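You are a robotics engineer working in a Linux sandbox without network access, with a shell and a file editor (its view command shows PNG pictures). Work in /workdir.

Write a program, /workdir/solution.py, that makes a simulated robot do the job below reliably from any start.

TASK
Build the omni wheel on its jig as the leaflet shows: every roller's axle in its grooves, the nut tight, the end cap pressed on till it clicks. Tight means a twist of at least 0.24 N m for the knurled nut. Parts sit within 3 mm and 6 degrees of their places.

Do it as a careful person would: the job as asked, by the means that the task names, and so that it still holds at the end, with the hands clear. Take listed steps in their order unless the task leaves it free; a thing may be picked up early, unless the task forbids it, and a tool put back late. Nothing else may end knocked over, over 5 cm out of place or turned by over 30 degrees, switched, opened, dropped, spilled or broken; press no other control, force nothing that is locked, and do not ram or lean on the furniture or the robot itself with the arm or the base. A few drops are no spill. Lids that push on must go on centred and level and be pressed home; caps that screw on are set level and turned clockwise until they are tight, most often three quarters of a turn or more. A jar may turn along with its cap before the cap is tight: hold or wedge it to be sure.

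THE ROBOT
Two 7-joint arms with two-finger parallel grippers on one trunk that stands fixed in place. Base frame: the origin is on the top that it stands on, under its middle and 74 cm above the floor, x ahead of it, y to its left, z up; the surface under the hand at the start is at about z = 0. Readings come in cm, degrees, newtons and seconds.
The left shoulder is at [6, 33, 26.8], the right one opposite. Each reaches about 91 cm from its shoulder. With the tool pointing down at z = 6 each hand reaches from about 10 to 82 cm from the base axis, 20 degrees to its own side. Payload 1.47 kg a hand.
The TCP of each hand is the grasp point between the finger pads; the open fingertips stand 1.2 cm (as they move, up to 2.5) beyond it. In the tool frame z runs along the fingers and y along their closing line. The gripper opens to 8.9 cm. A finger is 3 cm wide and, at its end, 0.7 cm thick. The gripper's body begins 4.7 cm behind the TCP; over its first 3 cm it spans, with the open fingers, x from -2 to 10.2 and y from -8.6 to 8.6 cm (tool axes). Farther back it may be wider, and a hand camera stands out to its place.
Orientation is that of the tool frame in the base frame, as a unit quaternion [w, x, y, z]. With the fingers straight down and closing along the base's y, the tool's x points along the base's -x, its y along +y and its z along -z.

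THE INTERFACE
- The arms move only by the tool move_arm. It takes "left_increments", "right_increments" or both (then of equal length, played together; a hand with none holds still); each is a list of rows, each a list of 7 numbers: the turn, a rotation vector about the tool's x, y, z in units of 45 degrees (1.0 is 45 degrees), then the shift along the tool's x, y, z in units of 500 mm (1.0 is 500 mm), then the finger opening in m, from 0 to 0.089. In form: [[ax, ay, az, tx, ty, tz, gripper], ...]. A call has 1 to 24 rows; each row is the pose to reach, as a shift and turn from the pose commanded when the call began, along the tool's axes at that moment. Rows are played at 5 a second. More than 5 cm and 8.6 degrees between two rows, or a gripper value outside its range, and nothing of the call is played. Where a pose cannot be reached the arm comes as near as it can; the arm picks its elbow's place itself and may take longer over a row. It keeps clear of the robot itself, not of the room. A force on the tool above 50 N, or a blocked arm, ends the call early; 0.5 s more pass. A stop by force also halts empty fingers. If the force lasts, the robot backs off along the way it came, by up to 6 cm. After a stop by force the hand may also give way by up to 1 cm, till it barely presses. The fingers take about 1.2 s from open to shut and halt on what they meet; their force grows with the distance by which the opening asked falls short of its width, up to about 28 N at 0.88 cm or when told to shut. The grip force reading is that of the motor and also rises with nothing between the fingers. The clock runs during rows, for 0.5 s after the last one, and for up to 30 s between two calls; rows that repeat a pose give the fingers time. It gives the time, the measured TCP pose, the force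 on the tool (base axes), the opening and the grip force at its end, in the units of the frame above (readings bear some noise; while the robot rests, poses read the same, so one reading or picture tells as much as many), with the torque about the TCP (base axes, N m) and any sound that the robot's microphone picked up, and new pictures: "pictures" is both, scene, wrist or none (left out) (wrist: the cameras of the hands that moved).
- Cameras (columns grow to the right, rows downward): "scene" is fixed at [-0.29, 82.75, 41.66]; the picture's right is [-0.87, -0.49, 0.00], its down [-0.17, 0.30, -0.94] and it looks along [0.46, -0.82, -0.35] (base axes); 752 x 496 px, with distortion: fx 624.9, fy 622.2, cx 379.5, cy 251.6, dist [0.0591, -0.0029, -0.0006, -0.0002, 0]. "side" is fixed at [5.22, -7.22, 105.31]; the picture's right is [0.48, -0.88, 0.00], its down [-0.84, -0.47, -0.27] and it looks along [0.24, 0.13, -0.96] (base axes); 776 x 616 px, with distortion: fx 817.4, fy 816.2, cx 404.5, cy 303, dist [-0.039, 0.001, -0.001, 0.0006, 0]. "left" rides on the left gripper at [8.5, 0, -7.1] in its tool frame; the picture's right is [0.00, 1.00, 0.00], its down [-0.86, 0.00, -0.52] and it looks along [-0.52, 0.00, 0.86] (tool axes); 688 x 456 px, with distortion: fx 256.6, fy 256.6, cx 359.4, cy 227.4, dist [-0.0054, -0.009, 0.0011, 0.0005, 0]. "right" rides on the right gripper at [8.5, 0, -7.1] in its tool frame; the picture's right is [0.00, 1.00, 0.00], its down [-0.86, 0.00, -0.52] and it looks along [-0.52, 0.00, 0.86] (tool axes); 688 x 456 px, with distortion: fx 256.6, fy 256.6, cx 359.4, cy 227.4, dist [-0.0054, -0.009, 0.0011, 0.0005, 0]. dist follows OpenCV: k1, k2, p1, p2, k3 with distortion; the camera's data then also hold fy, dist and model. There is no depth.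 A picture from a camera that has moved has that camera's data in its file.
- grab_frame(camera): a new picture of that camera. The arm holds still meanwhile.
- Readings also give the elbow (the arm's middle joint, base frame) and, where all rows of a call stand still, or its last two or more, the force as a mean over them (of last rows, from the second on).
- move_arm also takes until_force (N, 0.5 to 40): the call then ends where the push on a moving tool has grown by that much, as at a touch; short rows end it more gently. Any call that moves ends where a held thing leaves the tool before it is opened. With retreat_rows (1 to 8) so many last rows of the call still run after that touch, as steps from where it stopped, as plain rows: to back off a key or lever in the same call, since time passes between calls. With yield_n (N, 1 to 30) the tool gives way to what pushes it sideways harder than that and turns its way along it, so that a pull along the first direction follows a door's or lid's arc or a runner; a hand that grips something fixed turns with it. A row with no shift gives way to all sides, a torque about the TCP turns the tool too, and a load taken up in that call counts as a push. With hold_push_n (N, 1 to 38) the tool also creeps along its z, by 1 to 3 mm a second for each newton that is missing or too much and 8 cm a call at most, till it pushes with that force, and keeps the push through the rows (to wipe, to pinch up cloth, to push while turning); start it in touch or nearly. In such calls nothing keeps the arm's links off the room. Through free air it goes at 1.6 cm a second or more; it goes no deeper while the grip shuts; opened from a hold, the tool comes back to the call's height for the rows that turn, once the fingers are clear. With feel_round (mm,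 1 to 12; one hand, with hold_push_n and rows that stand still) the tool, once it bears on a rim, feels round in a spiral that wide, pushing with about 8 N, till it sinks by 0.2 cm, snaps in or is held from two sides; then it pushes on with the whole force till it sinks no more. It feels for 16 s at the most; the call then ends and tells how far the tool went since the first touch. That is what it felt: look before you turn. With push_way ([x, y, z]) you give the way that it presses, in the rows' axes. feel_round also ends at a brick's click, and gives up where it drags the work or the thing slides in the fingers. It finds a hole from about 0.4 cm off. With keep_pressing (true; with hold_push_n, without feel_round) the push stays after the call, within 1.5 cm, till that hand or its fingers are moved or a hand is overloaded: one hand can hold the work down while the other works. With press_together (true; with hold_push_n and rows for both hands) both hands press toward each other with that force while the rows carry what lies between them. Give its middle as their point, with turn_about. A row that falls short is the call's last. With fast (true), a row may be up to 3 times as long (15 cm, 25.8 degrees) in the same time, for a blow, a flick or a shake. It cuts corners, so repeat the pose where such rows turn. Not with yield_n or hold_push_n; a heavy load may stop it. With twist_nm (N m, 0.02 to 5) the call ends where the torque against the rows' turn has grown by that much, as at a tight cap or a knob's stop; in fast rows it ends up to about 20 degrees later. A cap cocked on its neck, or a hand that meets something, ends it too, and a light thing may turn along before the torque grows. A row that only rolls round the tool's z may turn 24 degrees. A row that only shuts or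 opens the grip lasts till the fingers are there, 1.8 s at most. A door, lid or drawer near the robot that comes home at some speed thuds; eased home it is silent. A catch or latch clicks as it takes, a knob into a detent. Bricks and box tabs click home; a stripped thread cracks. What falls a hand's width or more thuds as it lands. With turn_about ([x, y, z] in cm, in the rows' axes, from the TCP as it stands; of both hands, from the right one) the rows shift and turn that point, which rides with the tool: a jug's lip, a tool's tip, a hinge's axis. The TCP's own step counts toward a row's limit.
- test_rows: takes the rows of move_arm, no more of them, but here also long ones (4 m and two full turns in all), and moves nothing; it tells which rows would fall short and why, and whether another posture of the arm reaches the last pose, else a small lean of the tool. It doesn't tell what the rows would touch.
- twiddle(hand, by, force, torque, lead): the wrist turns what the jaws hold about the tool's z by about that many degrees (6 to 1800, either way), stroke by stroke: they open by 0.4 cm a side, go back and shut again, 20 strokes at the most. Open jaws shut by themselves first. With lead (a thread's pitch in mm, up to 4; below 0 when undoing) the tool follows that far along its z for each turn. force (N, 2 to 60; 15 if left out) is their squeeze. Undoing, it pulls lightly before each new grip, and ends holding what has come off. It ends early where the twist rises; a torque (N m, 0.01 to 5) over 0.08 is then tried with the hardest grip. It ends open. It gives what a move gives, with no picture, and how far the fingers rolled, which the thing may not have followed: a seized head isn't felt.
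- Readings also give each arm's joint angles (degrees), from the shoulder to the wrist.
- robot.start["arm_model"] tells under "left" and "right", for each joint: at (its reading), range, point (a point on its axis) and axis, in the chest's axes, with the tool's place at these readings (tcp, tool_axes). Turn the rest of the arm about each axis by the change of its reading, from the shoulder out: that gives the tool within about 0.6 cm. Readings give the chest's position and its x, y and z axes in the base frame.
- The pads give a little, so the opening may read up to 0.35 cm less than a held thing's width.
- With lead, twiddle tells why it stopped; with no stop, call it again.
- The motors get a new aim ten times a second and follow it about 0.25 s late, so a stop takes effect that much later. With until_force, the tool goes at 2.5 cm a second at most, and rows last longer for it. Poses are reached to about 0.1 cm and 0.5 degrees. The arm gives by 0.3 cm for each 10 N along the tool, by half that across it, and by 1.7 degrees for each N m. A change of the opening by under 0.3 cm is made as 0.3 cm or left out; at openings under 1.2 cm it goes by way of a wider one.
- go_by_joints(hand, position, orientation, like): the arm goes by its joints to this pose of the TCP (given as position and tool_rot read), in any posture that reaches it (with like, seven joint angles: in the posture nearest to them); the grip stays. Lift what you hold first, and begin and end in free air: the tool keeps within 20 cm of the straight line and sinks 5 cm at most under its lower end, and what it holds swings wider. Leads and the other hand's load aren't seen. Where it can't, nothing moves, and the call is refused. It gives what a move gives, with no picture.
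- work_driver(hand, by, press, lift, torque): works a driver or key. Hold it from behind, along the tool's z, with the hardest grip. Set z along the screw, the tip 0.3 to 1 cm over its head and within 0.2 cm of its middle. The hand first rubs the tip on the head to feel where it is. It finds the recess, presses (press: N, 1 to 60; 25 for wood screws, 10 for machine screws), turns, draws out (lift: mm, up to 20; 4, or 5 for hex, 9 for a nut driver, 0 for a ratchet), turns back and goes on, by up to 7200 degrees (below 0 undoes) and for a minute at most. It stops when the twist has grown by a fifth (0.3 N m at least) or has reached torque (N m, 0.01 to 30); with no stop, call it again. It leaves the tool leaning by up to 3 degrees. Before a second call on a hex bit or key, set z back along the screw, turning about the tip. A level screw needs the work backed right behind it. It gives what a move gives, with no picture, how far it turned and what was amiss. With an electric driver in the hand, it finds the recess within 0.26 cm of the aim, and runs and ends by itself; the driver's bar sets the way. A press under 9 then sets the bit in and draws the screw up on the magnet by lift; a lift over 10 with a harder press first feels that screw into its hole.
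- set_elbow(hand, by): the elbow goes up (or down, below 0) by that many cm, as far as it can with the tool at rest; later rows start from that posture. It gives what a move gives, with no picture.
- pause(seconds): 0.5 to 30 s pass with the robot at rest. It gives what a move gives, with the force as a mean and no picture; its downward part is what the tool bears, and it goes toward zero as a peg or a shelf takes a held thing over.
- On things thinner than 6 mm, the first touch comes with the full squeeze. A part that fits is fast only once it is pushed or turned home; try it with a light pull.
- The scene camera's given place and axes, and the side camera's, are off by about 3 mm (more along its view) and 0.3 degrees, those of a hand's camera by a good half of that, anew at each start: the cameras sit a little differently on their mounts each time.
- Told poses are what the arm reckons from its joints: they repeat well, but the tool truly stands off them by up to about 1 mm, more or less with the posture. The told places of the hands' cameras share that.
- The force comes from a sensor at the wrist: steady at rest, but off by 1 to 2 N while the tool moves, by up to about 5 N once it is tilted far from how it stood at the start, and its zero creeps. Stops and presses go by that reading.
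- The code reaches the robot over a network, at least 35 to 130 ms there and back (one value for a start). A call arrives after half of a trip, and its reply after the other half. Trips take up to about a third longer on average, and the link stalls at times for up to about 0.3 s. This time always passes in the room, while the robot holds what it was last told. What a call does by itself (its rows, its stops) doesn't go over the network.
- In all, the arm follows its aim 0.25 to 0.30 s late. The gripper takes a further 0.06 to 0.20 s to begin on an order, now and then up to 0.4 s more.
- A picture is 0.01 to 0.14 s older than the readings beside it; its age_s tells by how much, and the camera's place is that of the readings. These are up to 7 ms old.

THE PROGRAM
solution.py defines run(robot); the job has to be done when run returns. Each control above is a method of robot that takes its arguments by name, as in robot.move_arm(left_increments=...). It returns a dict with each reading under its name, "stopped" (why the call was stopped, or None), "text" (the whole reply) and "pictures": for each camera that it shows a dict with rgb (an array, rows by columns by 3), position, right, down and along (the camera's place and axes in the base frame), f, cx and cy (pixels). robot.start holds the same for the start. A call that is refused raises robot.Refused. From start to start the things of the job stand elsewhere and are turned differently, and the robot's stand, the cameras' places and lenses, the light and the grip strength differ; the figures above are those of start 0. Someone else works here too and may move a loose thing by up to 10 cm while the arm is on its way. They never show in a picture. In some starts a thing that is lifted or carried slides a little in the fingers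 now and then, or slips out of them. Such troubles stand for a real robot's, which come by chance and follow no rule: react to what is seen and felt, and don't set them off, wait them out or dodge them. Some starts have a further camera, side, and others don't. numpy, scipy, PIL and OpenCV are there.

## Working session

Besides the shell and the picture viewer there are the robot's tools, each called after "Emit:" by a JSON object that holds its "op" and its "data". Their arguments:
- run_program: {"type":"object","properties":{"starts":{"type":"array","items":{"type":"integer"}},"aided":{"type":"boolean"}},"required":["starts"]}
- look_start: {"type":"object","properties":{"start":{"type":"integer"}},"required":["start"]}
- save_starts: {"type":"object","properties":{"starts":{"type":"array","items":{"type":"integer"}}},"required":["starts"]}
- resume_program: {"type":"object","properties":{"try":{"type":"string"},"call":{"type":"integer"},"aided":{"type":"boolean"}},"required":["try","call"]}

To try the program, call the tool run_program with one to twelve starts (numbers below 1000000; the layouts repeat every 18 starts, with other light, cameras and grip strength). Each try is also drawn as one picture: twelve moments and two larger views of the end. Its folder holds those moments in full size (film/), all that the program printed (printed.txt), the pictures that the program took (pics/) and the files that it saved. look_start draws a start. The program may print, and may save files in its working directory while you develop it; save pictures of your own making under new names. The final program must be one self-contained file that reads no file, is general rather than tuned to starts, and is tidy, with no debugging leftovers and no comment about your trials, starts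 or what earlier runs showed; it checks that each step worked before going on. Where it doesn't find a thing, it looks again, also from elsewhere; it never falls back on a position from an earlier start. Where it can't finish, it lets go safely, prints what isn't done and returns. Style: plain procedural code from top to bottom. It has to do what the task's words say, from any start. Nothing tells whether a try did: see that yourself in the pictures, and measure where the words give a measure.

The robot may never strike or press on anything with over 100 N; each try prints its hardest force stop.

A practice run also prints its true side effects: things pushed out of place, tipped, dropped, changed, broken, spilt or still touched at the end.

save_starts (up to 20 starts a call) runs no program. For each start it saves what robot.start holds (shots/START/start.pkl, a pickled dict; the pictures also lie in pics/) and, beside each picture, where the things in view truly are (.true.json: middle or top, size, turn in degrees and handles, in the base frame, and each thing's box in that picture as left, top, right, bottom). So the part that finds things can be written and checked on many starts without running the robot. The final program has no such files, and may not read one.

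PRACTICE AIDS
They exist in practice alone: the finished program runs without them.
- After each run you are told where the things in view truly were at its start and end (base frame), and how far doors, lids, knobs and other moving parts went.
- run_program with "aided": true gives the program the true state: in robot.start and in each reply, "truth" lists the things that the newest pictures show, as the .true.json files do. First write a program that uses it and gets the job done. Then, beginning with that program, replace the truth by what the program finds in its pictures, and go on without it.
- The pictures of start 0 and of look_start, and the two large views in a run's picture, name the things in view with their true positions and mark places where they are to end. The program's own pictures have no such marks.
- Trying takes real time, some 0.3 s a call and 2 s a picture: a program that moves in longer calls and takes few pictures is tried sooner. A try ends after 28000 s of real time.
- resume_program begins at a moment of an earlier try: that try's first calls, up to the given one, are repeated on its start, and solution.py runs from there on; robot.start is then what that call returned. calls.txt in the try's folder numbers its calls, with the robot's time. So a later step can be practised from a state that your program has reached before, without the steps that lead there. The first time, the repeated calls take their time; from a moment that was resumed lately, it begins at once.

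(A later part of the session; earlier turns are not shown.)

View /workdir/runs/017_start40/film.png

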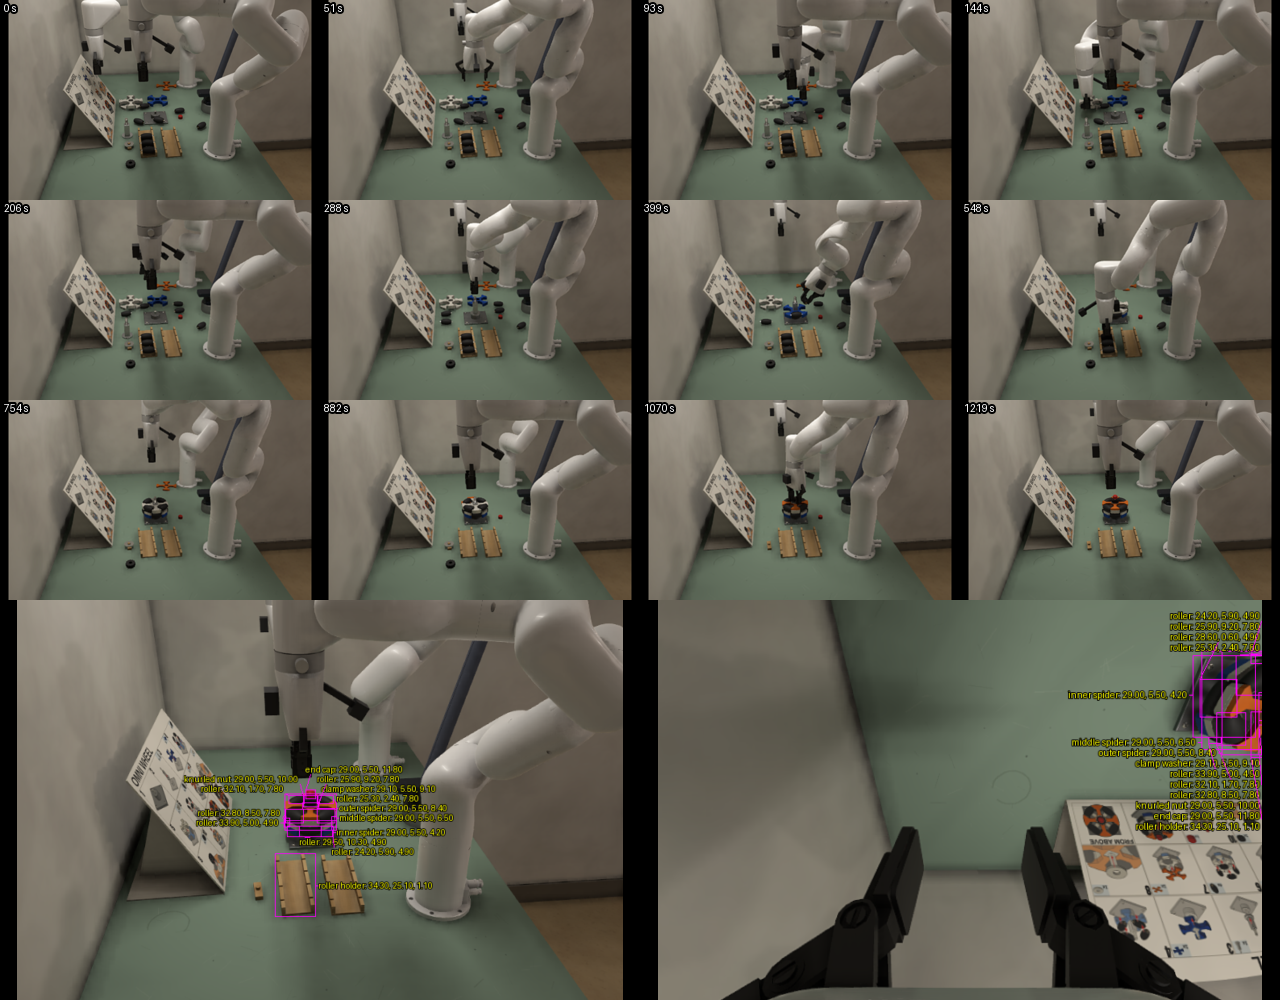

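```bash
cd /workdir && ls && wc -l src/*.py dev/*.py && cat dev/build.sh && cat src/a_base.py src/b_shapes.py
```

```text
__pycache__
dev
pics
runs
shots
solution.py
src
start0
    75 src/a_base.py
   163 src/b_shapes.py
   248 src/c_arms.py
    92 src/d_camera.py
   186 src/e_fit.py
   119 src/f_survey.py
   277 src/g_pick.py
   171 src/h_place.py
    75 src/i_finish.py
    97 src/z_run.py
    83 dev/base.py
    37 dev/c1.py
    13 dev/c2.py
    21 dev/c3.py
    24 dev/cal.py
    21 dev/cal2.py
     9 dev/cat.py
    14 dev/e1.py
    28 dev/e2.py
    26 dev/e3.py
    11 dev/e4.py
    30 dev/ev.py
     8 dev/g1.py
    71 dev/hooks.py
    33 dev/k1.py
    13 dev/k2.py
    27 dev/k3.py
    10 dev/k4.py
   135 dev/kin.py
    39 dev/lib.py
     9 dev/m1.py
     7 dev/m2.py
    13 dev/m3.py
    10 dev/m4.py
    17 dev/m5.py
   168 dev/meas.py
    20 dev/r1.py
    15 dev/r2.py
    21 dev/rect.py
    14 dev/sheet.py
     4 dev/show.py
    11 dev/sub.py
     6 dev/t1.py
    10 dev/t2.py
    10 dev/t3.py
    11 dev/t4.py
    15 dev/t5.py
     6 dev/t6.py
    24 dev/t7.py
    21 dev/t8.py
     9 dev/t9.py
    24 dev/v1.py
    24 dev/v2.py
    56 dev/v3.py
    15 dev/w1.py
    19 dev/w2.py
    14 dev/w3.py
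    21 dev/x1.py
  2750 total
#!/bin/bash
# build.sh [resume.pkl] [extra.py]
cd /workdir
cat src/*.py dev/hooks.py > solution.py
if [ -n "$1" ]; then echo "RESUME = '/workdir/$1'" >> solution.py; else echo "RESUME = None" >> solution.py; fi
if [ -n "$2" ]; then cat $2 >> solution.py; fi
python3 -m py_compile solution.py && wc -l solution.py
"""Builds the omni wheel on its jig. Lengths are in cm, angles in degrees, poses are 4 x 4 matrices."""
import functools
import itertools
import math

import cv2
import numpy as np
from numpy.linalg import inv, norm
from scipy.spatial import cKDTree
from scipy.spatial.transform import Rotation

HANDS = ("left", "right")
DOWN = np.diag([-1.0, 1.0, -1.0, 1.0])  # fingers down, camera looking along x
NOW = {}     # the robot, its newest readings, and for each hand its opening and what it holds
ARM = {}     # kinematics of each arm
MOUNT = {}   # pose of each hand's camera in its tool frame
ROOM = {}    # the wall on the right and the leaflet
THINGS = []  # what has been found: kind, pose, and whether it is built in
TRIED = []   # grips that have been tried: hand and tool pose


# ---------------------------------------------------------------- poses

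def pose(place=(0, 0, 0), yaw=0, pitch=0, roll=0):
    T = np.eye(4)
    T[:3, :3] = Rotation.from_euler("ZYX", [yaw, pitch, roll], degrees=True).as_matrix()
    T[:3, 3] = place
    return T


def put(T, points):
    return np.asarray(points) @ T[:3, :3].T + T[:3, 3]


def nudged(T, step, axes=np.eye(3)):
    """T shifted by step[:3] and turned about its own origin by step[3:], both along the given axes."""
    step = np.r_[step, np.zeros(6 - len(step))]
    out = T.copy()
    out[:3, 3] += axes @ step[:3]
    out[:3, :3] = Rotation.from_rotvec(axes @ step[3:], degrees=True).as_matrix() @ T[:3, :3]
    return out


def raised(T, height):
    return nudged(T, [0, 0, height])


def step_between(A, B, axes=np.eye(3)):
    """The step that nudges A into B."""
    turn = Rotation.from_matrix(B[:3, :3] @ A[:3, :3].T).as_rotvec(degrees=True)
    return np.r_[axes.T @ (B[:3, 3] - A[:3, 3]), axes.T @ turn]


def yaw_of(T):
    return math.degrees(math.atan2(T[1, 0], T[0, 0]))


def tool(hand):
    T = pose(NOW["reply"][hand + "_position"] + NOW[hand]["offset"])
    T[:3, :3] = Rotation.from_quat(np.roll(NOW["reply"][hand + "_tool_rot"], -1)).as_matrix()
    return T


def joints(hand):
    return np.array(NOW["reply"][hand + "_joint angles"], float)


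def width(hand):
    return NOW["reply"][hand + "_width"]


def other(hand):
    return HANDS[hand == "left"]


# ---------------------------------------------------------------- shapes of the parts and the gripper

CELL = 0.025
SEAT = 4.84  # from the wheel's axis to a roller's axle


def circle(radius, count=48):
    angle = np.arange(count) * 2 * np.pi / count
    return np.c_[np.cos(angle), np.sin(angle)] * np.reshape(radius, (-1, 1))


def oblong(x, y, offset=(0, 0)):
    return np.array([[x, y], [-x, y], [-x, -y], [x, -y]]) + offset


def star(yaw, grooves=False):
    """Outline of a spider's layer with a notch for a roller toward yaw."""
    groove = [(4.6, 2.42), (4.6, 3.06), (5.07, 3.06), (5.07, 2.42)] * grooves
    half = np.array([(1.99, 1.1), (3.39, 2.42), *groove, (5.38, 2.42), (5.38, 3.09)])
    arm = np.vstack([half, [(4.3, 4.3)], half[::-1, ::-1]])
    return np.vstack([arm @ pose(yaw=yaw + 90 * k)[:2, :2].T for k in range(4)])


def spider(low, high, yaw, grooves=False):
    hole, floor = oblong(1.14, 1.14), high - 0.39 * grooves
    return [(star(yaw), low, floor, hole)] + [(star(yaw, True), floor, high, hole)] * grooves


def barrel(z):
    return 1.39 - 0.48 * (z / 2.33) ** 2


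# Each thing as flat slabs (outline, bottom, top, hole) and turned pieces (radius against height, bore).
SLABS = {
    "jig": [(oblong(5.37, 5.37), 0, 0.81, None), (oblong(0.44, 0.44), 2.75, 4.15, None)],
    "hub": [(oblong(1.085, 1.085), 0.58, 5.89, None)],
    "inner spider": spider(0, 1.65, 0, True),
    "middle spider": spider(0, 1.27, 0) + spider(1.27, 2.92, 45, True),
    "outer spider": spider(0, 0.9, 45),
    "nut": [(circle([1.77, 1.58] * 12, 24), 0, 1.39, circle(0.61, 24))],
    "rest": [(oblong(2.5, 0.8), 0, 1.0, None)],
    "tray": [(oblong(9.2, 3.2), 0, 0.3, None)] + [(oblong(9.2, 0.4, (0, y)), 0.3, 2.2, None) for y in (-2.8, 2.8)],
}
TURNED = {
    "jig": [([(2.2, 0.81), (2.2, 2.75)], 0)],
    "hub": [([(2.3, 0), (2.3, 0.58)], 0), ([(0.5, 5.89), (0.5, 9.06)], 0)],
    "washer": [([(1.9, 0), (1.9, 0.4)], 0.64)],
    "rest": [([(0.5, 1.0), (0.5, 1.7)], 0)],
    "wheel": [([(6.3, 3.3), (6.3, 9.2)], 0), ([(1.8, 9.2), (1.8, 12.2)], 0)],
    "cap": [([(1.09, 0), (1.09, 1.16)], 0), ([(1.09, 1.16), (0.7, 1.59)], 0)],
    "roller": [([(barrel(z), z) for z in np.linspace(-2.33, 2.33, 15)], 0),
               ([(0.15, -3.0), (0.15, -2.33)], 0), ([(0.15, 2.33), (0.15, 3.0)], 0)],
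}


def line_points(a, b):
    count = max(1, int(norm(b - a) / 0.2))
    points = a + ((np.arange(count) + 0.5) / count)[:, None] * (b - a)
    return np.c_[points, np.tile((b - a) / norm(b - a), (count, 1))]


def solid_at(model, points):
    cell = np.clip((points - model["low"]) / CELL + 0.5, 0, model["last"]).astype(np.intp)
    return (model["plan"][cell[..., 1], cell[..., 0]] & model["levels"][cell[..., 2]]) > 0


@functools.cache
def shape(kind):
    """A thing's volume, its sharp edges (point and direction), its round flanks and points all over its skin."""
    slabs, edges, flanks = list(SLABS.get(kind, [])), [], []
    rims = [(loop, z) for outline, low, high, hole in slabs for loop in (outline, hole) for z in (low, high)]
    for outline, low, high, hole in slabs:
        for corner in [*outline, *(hole if hole is not None and len(hole) == 4 else [])]:
            edges.append(line_points(np.r_[corner, low], np.r_[corner, high]))
    for profile, bore in TURNED.get(kind, []):
        hole = circle(bore, 24) if bore else None
        rims += [(loop, z) for r, z in (profile[0], profile[-1]) for loop in (circle(r, int(10 + 22 * r)), hole)]
        for (r0, z0), (r1, z1) in itertools.pairwise(profile):
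            slabs.append((circle(min(r0, r1)), z0, z1, hole))
            flanks += [(r, z, (r1 - r0) / (z1 - z0)) for r, z, *_ in line_points(np.array([r0, z0]), np.array([r1, z1]))]
    corners = np.array([(*p, z) for outline, low, high, _ in slabs for p in outline for z in (low, high)])
    model = {"low": corners.min(0) - 0.1, "high": corners.max(0) + 0.1, "flanks": np.reshape(flanks, (-1, 3)),
             "frame": pose(pitch=90 * (kind == "roller"))}
    size = np.ceil((model["high"] - model["low"]) / CELL).astype(int)
    model.update(last=size - 1, plan=np.zeros(size[1::-1], np.uint32), levels=np.zeros(size[2], np.uint32))
    heights = model["low"][2] + CELL * np.arange(size[2])
    for bit, (outline, low, high, hole) in enumerate(slabs):
        loops = [np.round((loop - model["low"][:2]) / CELL).astype(np.int32) for loop in (outline, hole) if loop is not None]
        mask = cv2.erode(cv2.fillPoly(np.zeros(size[1::-1], np.uint8), loops, 1), np.ones((3, 3)))
        model["plan"] |= mask.astype(np.uint32) << bit
        model["levels"] |= ((heights > low - 0.001) & (heights < high + 0.001)).astype(np.uint32) << bit
    level = np.vstack([line_points(np.r_[a, z], np.r_[b, z]) for loop, z in rims if loop is not None
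                       for a, b in zip(loop, np.roll(loop, -1, 0))])
    across = np.cross(level[:, 3:], [0, 0, 0.09])
    around = sum(solid_at(model, level[:, :3] + s * across + [0, 0, up]) for s in (-1, 1) for up in (-0.09, 0.09))
    model["edges"] = np.vstack(edges + [level[(around % 2 == 1) | (kind in ("roller", "cap"))]])
    grid = np.stack(np.meshgrid(*[np.arange(a + 0.16, b, 0.22) for a, b in zip(model["low"], model["high"])]), -1)
    grid = grid[solid_at(model, grid)]
    buried = np.all([solid_at(model, grid + d) for d in 0.23 * np.r_[np.eye(3), -np.eye(3)]], 0)
    model["skin"] = np.random.default_rng(0).permutation(np.vstack([grid[~buried], model["edges"][:, :3]]))
    return model


def skin(thing):
    model = shape(thing["kind"])
    return put(thing["pose"] @ model["frame"], model["skin"])


def outline(kind, T, eye):
    """Points and directions of the edges that the thing may show to this eye."""
    model = shape(kind)
    T = T @ model["frame"]
    eye, (r, z, slope), edges = put(inv(T), eye), model["flanks"].T, [model["edges"]]
    spread = (r + slope * (eye[2] - z)) / max(1e-6, norm(eye[:2]))
    for side in (1, -1):
        angle = math.atan2(eye[1], eye[0]) + side * np.arccos(np.clip(spread, -1, 1))
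        points = np.c_[r * np.cos(angle), r * np.sin(angle), z]
        along = np.cross(np.c_[np.cos(angle), np.sin(angle), -slope], points - eye)
        edges.append(np.c_[points, along / norm(along, axis=1)[:, None]][abs(spread) < 1])
    edges = np.vstack(edges)
    if kind in ("washer", "hub"):  # steel mirrors what is around it, which wipes out the edges at its foot
        edges = edges[(edges[:, 2] > 0.39) & ((edges[:, 2] > 0.8) | (norm(edges[:, :2], axis=1) > 1.6) | (kind == "washer"))]
    return put(T, edges[:, :3]), edges[:, 3:] @ T[:3, :3].T


def crossing(points, eye, low, high):
    """Where the sight lines from points (0) to the eye (1) enter and leave a box."""
    ray = eye - points + 1e-9
    a, b = (low - points) / ray, (high - points) / ray
    return np.maximum(np.minimum(a, b).max(-1), 0), np.minimum(np.maximum(a, b).min(-1), 1)


def hides(kind, T, points, eye):
    model = shape(kind)
    back = inv(T @ model["frame"])
    points, eye = put(back, points), put(back, eye)
    enter, leave = crossing(points, eye, model["low"], model["high"])
    enter = np.maximum(enter, 0.06 / norm(eye - points, axis=1))
    hidden = leave > enter
    share = enter[hidden, None] + (leave - enter)[hidden, None] * np.linspace(0, 1, 40) ** 1.5
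    hidden[hidden] = solid_at(model, points[hidden, None] + share[..., None] * (eye - points[hidden, None])).any(1)
    return hidden


def fingertip(opening):
    """How far the fingertips stand beyond the TCP; they swing on links."""
    return math.sqrt(5.7 ** 2 - (opening / 2 - 0.75) ** 2) - 3.17


def gripper_boxes(opening):
    """The gripper as boxes in the tool frame: their low corners and their high corners."""
    y, z = opening / 2, fingertip(opening)
    knuckle = 5.2 + 0.4 * opening
    half = [(-1.5, y, z - 1.4, 1.5, y + 0.72, z), (-1.5, y, z - 4.6, 1.5, y + 1.3, z - 1.4),
            (-2, 0, -7.5, 2, knuckle, -4.3), (-2.8, 0, -18, 2.8, 5.2, -6.5)]
    for k in range(4):
        out, depth = np.interp([k, k + 1], [0, 4], [y + 1.3, knuckle]), np.interp(k, [0, 4], [z - 3.7, -4.3])
        half.append((-1.7, out[0] - 1.5, -4.3, 1.7, out[1], depth))
    boxes = np.array(half + [(a, -e, c, d, -b, f) for a, b, c, d, e, f in half]
                     + [(6.8, -1.6, -10, 10.3, 1.6, -5.5), (2, -1, -14, 7, 1, -8.5), (-5, -2, -18, -2, 2, -7)])
    return boxes[:, :3], boxes[:, 3:]
```

```bash
cd /workdir && cat src/c_arms.py
```

```text
# ---------------------------------------------------------------- arms

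# Balls that enclose the right arm (the left is its mirror): link, place from the shoulder at zero angles, radius.
LINK_BALLS = np.array([
    [1, 0, 7, 0, 5.2], [1, 0, 7, 8, 5.2], [1, 0, 3.5, 13, 5], [1, 0, 0, 18, 5], [2, 2, 0, 24, 5],
    [2, 5.25, 0, 29.3, 5.2], [3, 5.25, -8, 29.3, 5.5], [3, 1.5, -7.5, 35, 5.2], [3, -2.5, -4, 41, 4.8],
    [3, -2.5, 0, 46, 4.5], [4, -2.5, -1, 52, 4.3], [4, -2.5, -5, 58, 4], [4, -2.5, -6, 63.5, 4.3],
    [5, -2.5, 0, 63.5, 4.3], [5, -10.1, 0, 62, 4.5], [5, -10.1, 0, 68, 4.3]])
TOOL_BALLS = np.array([[0, 0, -14, 4.3], [0, 0, -8.5, 4], [8.7, 0, -8, 2.3], [5.5, 0, -10.5, 1.5],
                       [-3.5, 0, -10, 2.3], [0, 4.5, -6, 2.2], [0, -4.5, -6, 2.2], [0, 0, 0, 2.5]])
RADII = np.r_[LINK_BALLS[:, 4], TOOL_BALLS[:, 3]]
HIGH = 20  # height of the TCP at which a hand and its load pass over everything on the table


def load_arms(start):
    chest, axes = np.array(start["chest position"], float), np.array(start["chest axes"], float).T
    for hand, told in start["arm_model"].items():
        axis = np.array(told["axis"]) @ axes.T
        ARM[hand] = {"at": np.array(told["at"]), "range": np.array(told["range"]).T,
                     "point": np.array(told["point"]) @ axes.T + chest, "axis": axis / norm(axis, axis=1)[:, None],
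                     "tcp": axes @ told["tcp"] + chest, "tool": axes @ np.array(told["tool_axes"]).T}
        point, axis, tcp, R, _ = [part[0] for part in forward(hand, np.zeros((1, 7)))]
        ARM[hand].update(at=np.zeros(7), point=point, axis=axis, tcp=tcp, tool=R,
                         balls=point[0] + LINK_BALLS[:, 1:4] * [1, 1 if hand == "right" else -1, 1])


def forward(hand, q):
    """Joint points, joint axes, TCP, tool axes and link turns for the postures q (n x 7)."""
    arm, n = ARM[hand], len(q)
    R, shift = np.tile(np.eye(3), (n, 1, 1)), np.zeros((n, 3))
    points, axes, turns = np.empty((n, 7, 3)), np.empty((n, 7, 3)), np.empty((n, 7, 3, 3))
    angles = np.radians(q - arm["at"])[..., None, None]
    for i, (point, (x, y, z)) in enumerate(zip(arm["point"], arm["axis"])):
        points[:, i], axes[:, i] = R @ point + shift, R @ arm["axis"][i]
        K = np.array([[0, -z, y], [z, 0, -x], [-y, x, 0]])
        R = turns[:, i] = R @ (np.eye(3) + np.sin(angles[:, i]) * K + (1 - np.cos(angles[:, i])) * (K @ K))
        shift = points[:, i] - R @ point
    return points, axes, R @ arm["tcp"] + shift, R @ arm["tool"], turns


def reach(hand, q, T, rounds):
    """Moves the postures q by the least joint motion to the tool pose T; also tells which got there."""
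    for _ in range(rounds):
        points, axes, tcp, R, _ = forward(hand, q)
        miss = np.c_[(T[:3, 3] - tcp) / 30, Rotation.from_matrix(T[:3, :3] @ R.transpose(0, 2, 1)).as_rotvec()]
        J = np.concatenate([np.cross(axes, tcp[:, None] - points) / 30, axes], 2)
        dq = np.degrees(J @ np.linalg.solve(J.transpose(0, 2, 1) @ J + 1e-3 * np.eye(6), miss[..., None]))[..., 0]
        q = np.clip(q + dq * np.minimum(1, 25 / (abs(dq).max(1, keepdims=True) + 1e-9)), *ARM[hand]["range"])
    return q, norm(miss, axis=1) < 3e-3


def arm_balls(hand, q):
    points, _, tcp, R, turns = forward(hand, q)
    k = LINK_BALLS[:, 0].astype(int)
    links = points[:, k] + np.einsum("nkij,kj->nki", turns[:, k], ARM[hand]["balls"] - ARM[hand]["point"][k])
    return np.concatenate([links, tcp[:, None] + TOOL_BALLS[:, :3] @ R.transpose(0, 2, 1)], 1)


def rod_distance(points, a, b):
    a, along = np.array(a, float), np.subtract(b, a)
    t = np.clip((points - a) @ along / (along @ along), 0, 1)
    return norm(points - a - t[..., None] * along, axis=-1)


def room_distance(points):
    """Distance of points from the walls, the leaflet and the robot's camera mast with its foot and plate."""
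    x, y, z = np.moveaxis(put(inv(ROOM["leaflet"]), points), -1, 0)
    board = np.maximum.reduce([0.587 * z - 0.81 * x, abs(y) - 21, z - 26.5])
    foot = np.maximum(norm(points[..., :2] - [-0.6, 0], axis=-1) - 5.5, points[..., 2] - 8)
    plate = abs(points - [-3, 0, 9.7]) - [10, 2.5, 1.4]
    return np.minimum.reduce([board, 20.5 - x, points[..., 1] - ROOM["wall"], foot,
                              norm(np.maximum(plate, 0), axis=-1) + np.minimum(plate.max(-1), 0),
                              rod_distance(points, [-1, 0, 11], [-19, 0, 80]) - 2.3])


def arm_clearance(hand, q):
    """For each posture, the least gap between the arm and the room, the robot and the parts' height.
    Down among the parts the gripper is left to gripper_gap()."""
    balls, links = arm_balls(hand, q), len(LINK_BALLS)
    gap = room_distance(balls)
    gap[:, links:] += np.where(balls[:, -1:, 2] < HIGH - 3, 6, 1)
    gap[:, :links] = np.minimum(gap[:, :links], balls[:, :links, 2] - 11)
    for side in HANDS:
        shoulder, k = ARM[side]["point"][0], 8 * (side == hand)
        gap[:, k:] = np.minimum(gap[:, k:], rod_distance(balls[:, k:], shoulder * [1, 1, 0], shoulder) - 5.2)
    gap[:, 12:] = np.minimum(gap[:, 12:], (norm(balls[:, 12:, None] - balls[:, None, :4], axis=-1) - RADII[:4]).min(2))
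    return (gap - RADII).min(1)


def gap_between_arms(hand, q, q_other):
    apart = norm(arm_balls(hand, q)[:, :, None] - arm_balls(other(hand), q_other[None])[0], axis=-1)
    return (apart - RADII - RADII[:, None]).min((1, 2))


def posture_cost(hand, q):
    low, high = ARM[hand]["range"]
    slack, gap = np.minimum(q - low, high - q) - [0, 0, 0, 6, 0, 0, 0], arm_clearance(hand, q)
    return ((np.maximum(0, 15 - slack) ** 2).sum(1) / 10 + 3 * np.maximum(0, 5 - gap) ** 2
            + 1000 * ((gap < 0.5) | (slack.min(1) < 3)))


def postures(hand, poses):
    """Runs of postures in which the arm follows the poses, best first, with their costs."""
    aim = poses[0][:3, 3] - ARM[hand]["point"][0]
    bearing = math.degrees(math.atan2(aim[1], aim[0])) * (1 if hand == "right" else -1)
    seeds = [[bearing + swing, lift, -swing * k, 130, -0.3 * swing, 70, roll] for swing in range(-100, 101, 20)
             for lift, k in ((-20, 1), (20, 1), (-50, 0.7)) for roll in (-100, 100)]
    first, ok = reach(hand, np.array([joints(hand)] + seeds), poses[0], 24)
    run = [first[ok]]
    if not ok.any():
        return [], np.zeros(0)
    cost = posture_cost(hand, run[0])
    for T in poses[1:]:
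        q, ok = reach(hand, run[-1], T, 7)
        run, cost = run + [q], np.maximum(cost, posture_cost(hand, q) + 1000 * ~ok)
    cost += (abs(run[0][:, 2]) + abs(run[0][:, 4])) / 20 + abs(run[0] - joints(hand)).sum(1) / 60
    order = [i for i in np.argsort(cost) if cost[i] < 1000]
    return np.stack(run, 1)[order], cost[order]


def call(name, **arguments):
    NOW["reply"] = getattr(NOW["robot"], name)(**arguments)
    NOW["heard"] += "".join(line for line in NOW["reply"]["text"].splitlines() if line.startswith("heard"))
    return NOW["reply"]


def aimed(hand):
    return NOW[hand]["aim"]


def note_aim(hand, T):
    """Keeps the pose that the arm has been sent to: rows count from it, and the measured pose scatters round it."""
    miss = step_between(T, tool(hand))
    log("      aim", hand, miss) if 0.14 < norm(miss[:3]) else None  # dbg
    NOW[hand]["aim"] = T if norm(miss[:3]) < 0.25 and norm(miss[3:]) < 1.5 else tool(hand)


def move(hand, T, opening=None, step=3.0, rest=0, **options):
    """Moves the tool along a straight line to T, or holds it still for None. Tells why it stopped early, if so."""
    if opening is not None:
        NOW[hand]["opening"] = opening
    while True:
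        here = aimed(hand)
        way = np.zeros(6) if T is None else step_between(here, T, here[:3, :3])
        count = max(1, math.ceil(max(norm(way[:3]) / step, norm(way[3:]) / 7)))
        shares = np.minimum(1, np.arange(1, count + rest + 1) / count)[:24]
        rows = [[*(way[3:] * s / 45), *(way[:3] * s / 50), NOW[hand]["opening"] / 100] for s in shares]
        stopped = call("move_arm", **{hand + "_increments": np.array(rows).tolist()}, **options)["stopped"]
        share = put(inv(here), tool(hand)[:3, 3]) @ way[:3] / (way[:3] @ way[:3] + 1e-9) if stopped else shares[-1]
        on_line = "hold_push_n" not in options and (not stopped or "row's line" in stopped)
        note_aim(hand, nudged(here, share * way, here[:3, :3]) if on_line else tool(hand))
        if stopped or count <= 24 or norm(step_between(here, tool(hand))) < 1:
            return stopped


def grip(hand, opening):
    move(hand, None, opening, rest=2)


def lift(hand):
    if aimed(hand)[2, 3] < HIGH - 0.5:
        move(hand, above(aimed(hand)))


def way_to(hand, run):
    """The postures from the present one to the end of a run, or None if the room or the parts are in the way."""
    way = joints(hand) + np.linspace(0, 1, 21)[:, None] * (run[0] - joints(hand))
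    gap, heights = arm_clearance(hand, way), forward(hand, way)[2][:, 2]
    if gap.min() > min(1, gap[0] - 0.1, gap[-1] - 0.1) and heights.min() > min(HIGH, heights[0]) - 2.5:
        return np.vstack([way, run[1:]])
    return None


def clear_of_other(hand, way, q_other):
    gap = gap_between_arms(hand, way, q_other)
    return gap.min() > min(2, gap[0] - 0.1) and gap[-1] > 1.5


def swing(hand, T, q):
    try:
        call("go_by_joints", hand=hand, position=(T[:3, 3] - NOW[hand]["offset"]).tolist(), like=q.tolist(),
             orientation=np.roll(Rotation.from_matrix(T[:3, :3]).as_quat(), 1).tolist())
    except NOW["robot"].Refused:
        return False
    note_aim(hand, T)
    return norm(step_between(tool(hand), T)[:3]) < 1


def rest_poses(hand):
    side = 1 if hand == "left" else -1
    return [pose([33, 35 * side, 33]) @ DOWN, pose([30, 33 * side, 66], 0, -40) @ DOWN]


def park(hand, passing=None):
    """Takes a hand out of the way; if postures of the other arm are given, out of their way too."""
    if passing is None and any(norm((tool(hand) - T)[:3, 3]) < 2 for T in rest_poses(hand)):
        return True
    lift(hand)
    for _ in range(2):
        for T in rest_poses(hand):
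            for run in postures(hand, [T])[0]:
                if passing is None or clear_of_other(other(hand), passing, run[0]):
                    way = way_to(hand, run)
                    if way is not None and clear_of_other(hand, way, joints(other(hand))) and swing(hand, T, run[0]):
                        return True
        log("park: no way", hand, passing is None, joints(hand))  # dbg
        if passing is not None:
            break
        move(hand, above_middle(hand))
    return False


def above(T):
    return raised(T, max(0, HIGH - T[2, 3]))


def above_middle(hand):
    """The tool as it is turned now, high over the middle of the table."""
    return nudged(tool(hand), [28, 0, 28] - tool(hand)[:3, 3])


def travel(hand, *poses):
    """Brings the tool over the table to above the first pose, ready to go on through all of them."""
    poses = [above(poses[0]), *poses]
    if not len(postures(hand, poses)[0]):
        return False
    park(other(hand))
    lift(hand)
    for detour in (None, rest_poses(hand)[0], pose([30, 0, 30]) @ DOWN):
        if detour is not None:
            log("travel: detour", hand, joints(hand))  # dbg
            if not go_over(hand, [detour]):
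                continue
        if go_over(hand, poses):
            return True
    return False


def go_over(hand, poses):
    """Goes by the joints to the first pose, in a posture that suits the others too; the other arm makes room."""
    ways = [way for run in postures(hand, poses)[0][:25] for way in [way_to(hand, run)] if way is not None]
    clear = [way for way in ways if clear_of_other(hand, way, joints(other(hand)))]
    if any(swing(hand, poses[0], way[20]) for way in clear[:4]):
        return True
    log("go over: making room", hand, len(ways), len(clear))  # dbg
    return any(park(other(hand), way) and swing(hand, poses[0], way[20]) for way in ways[:5])
```

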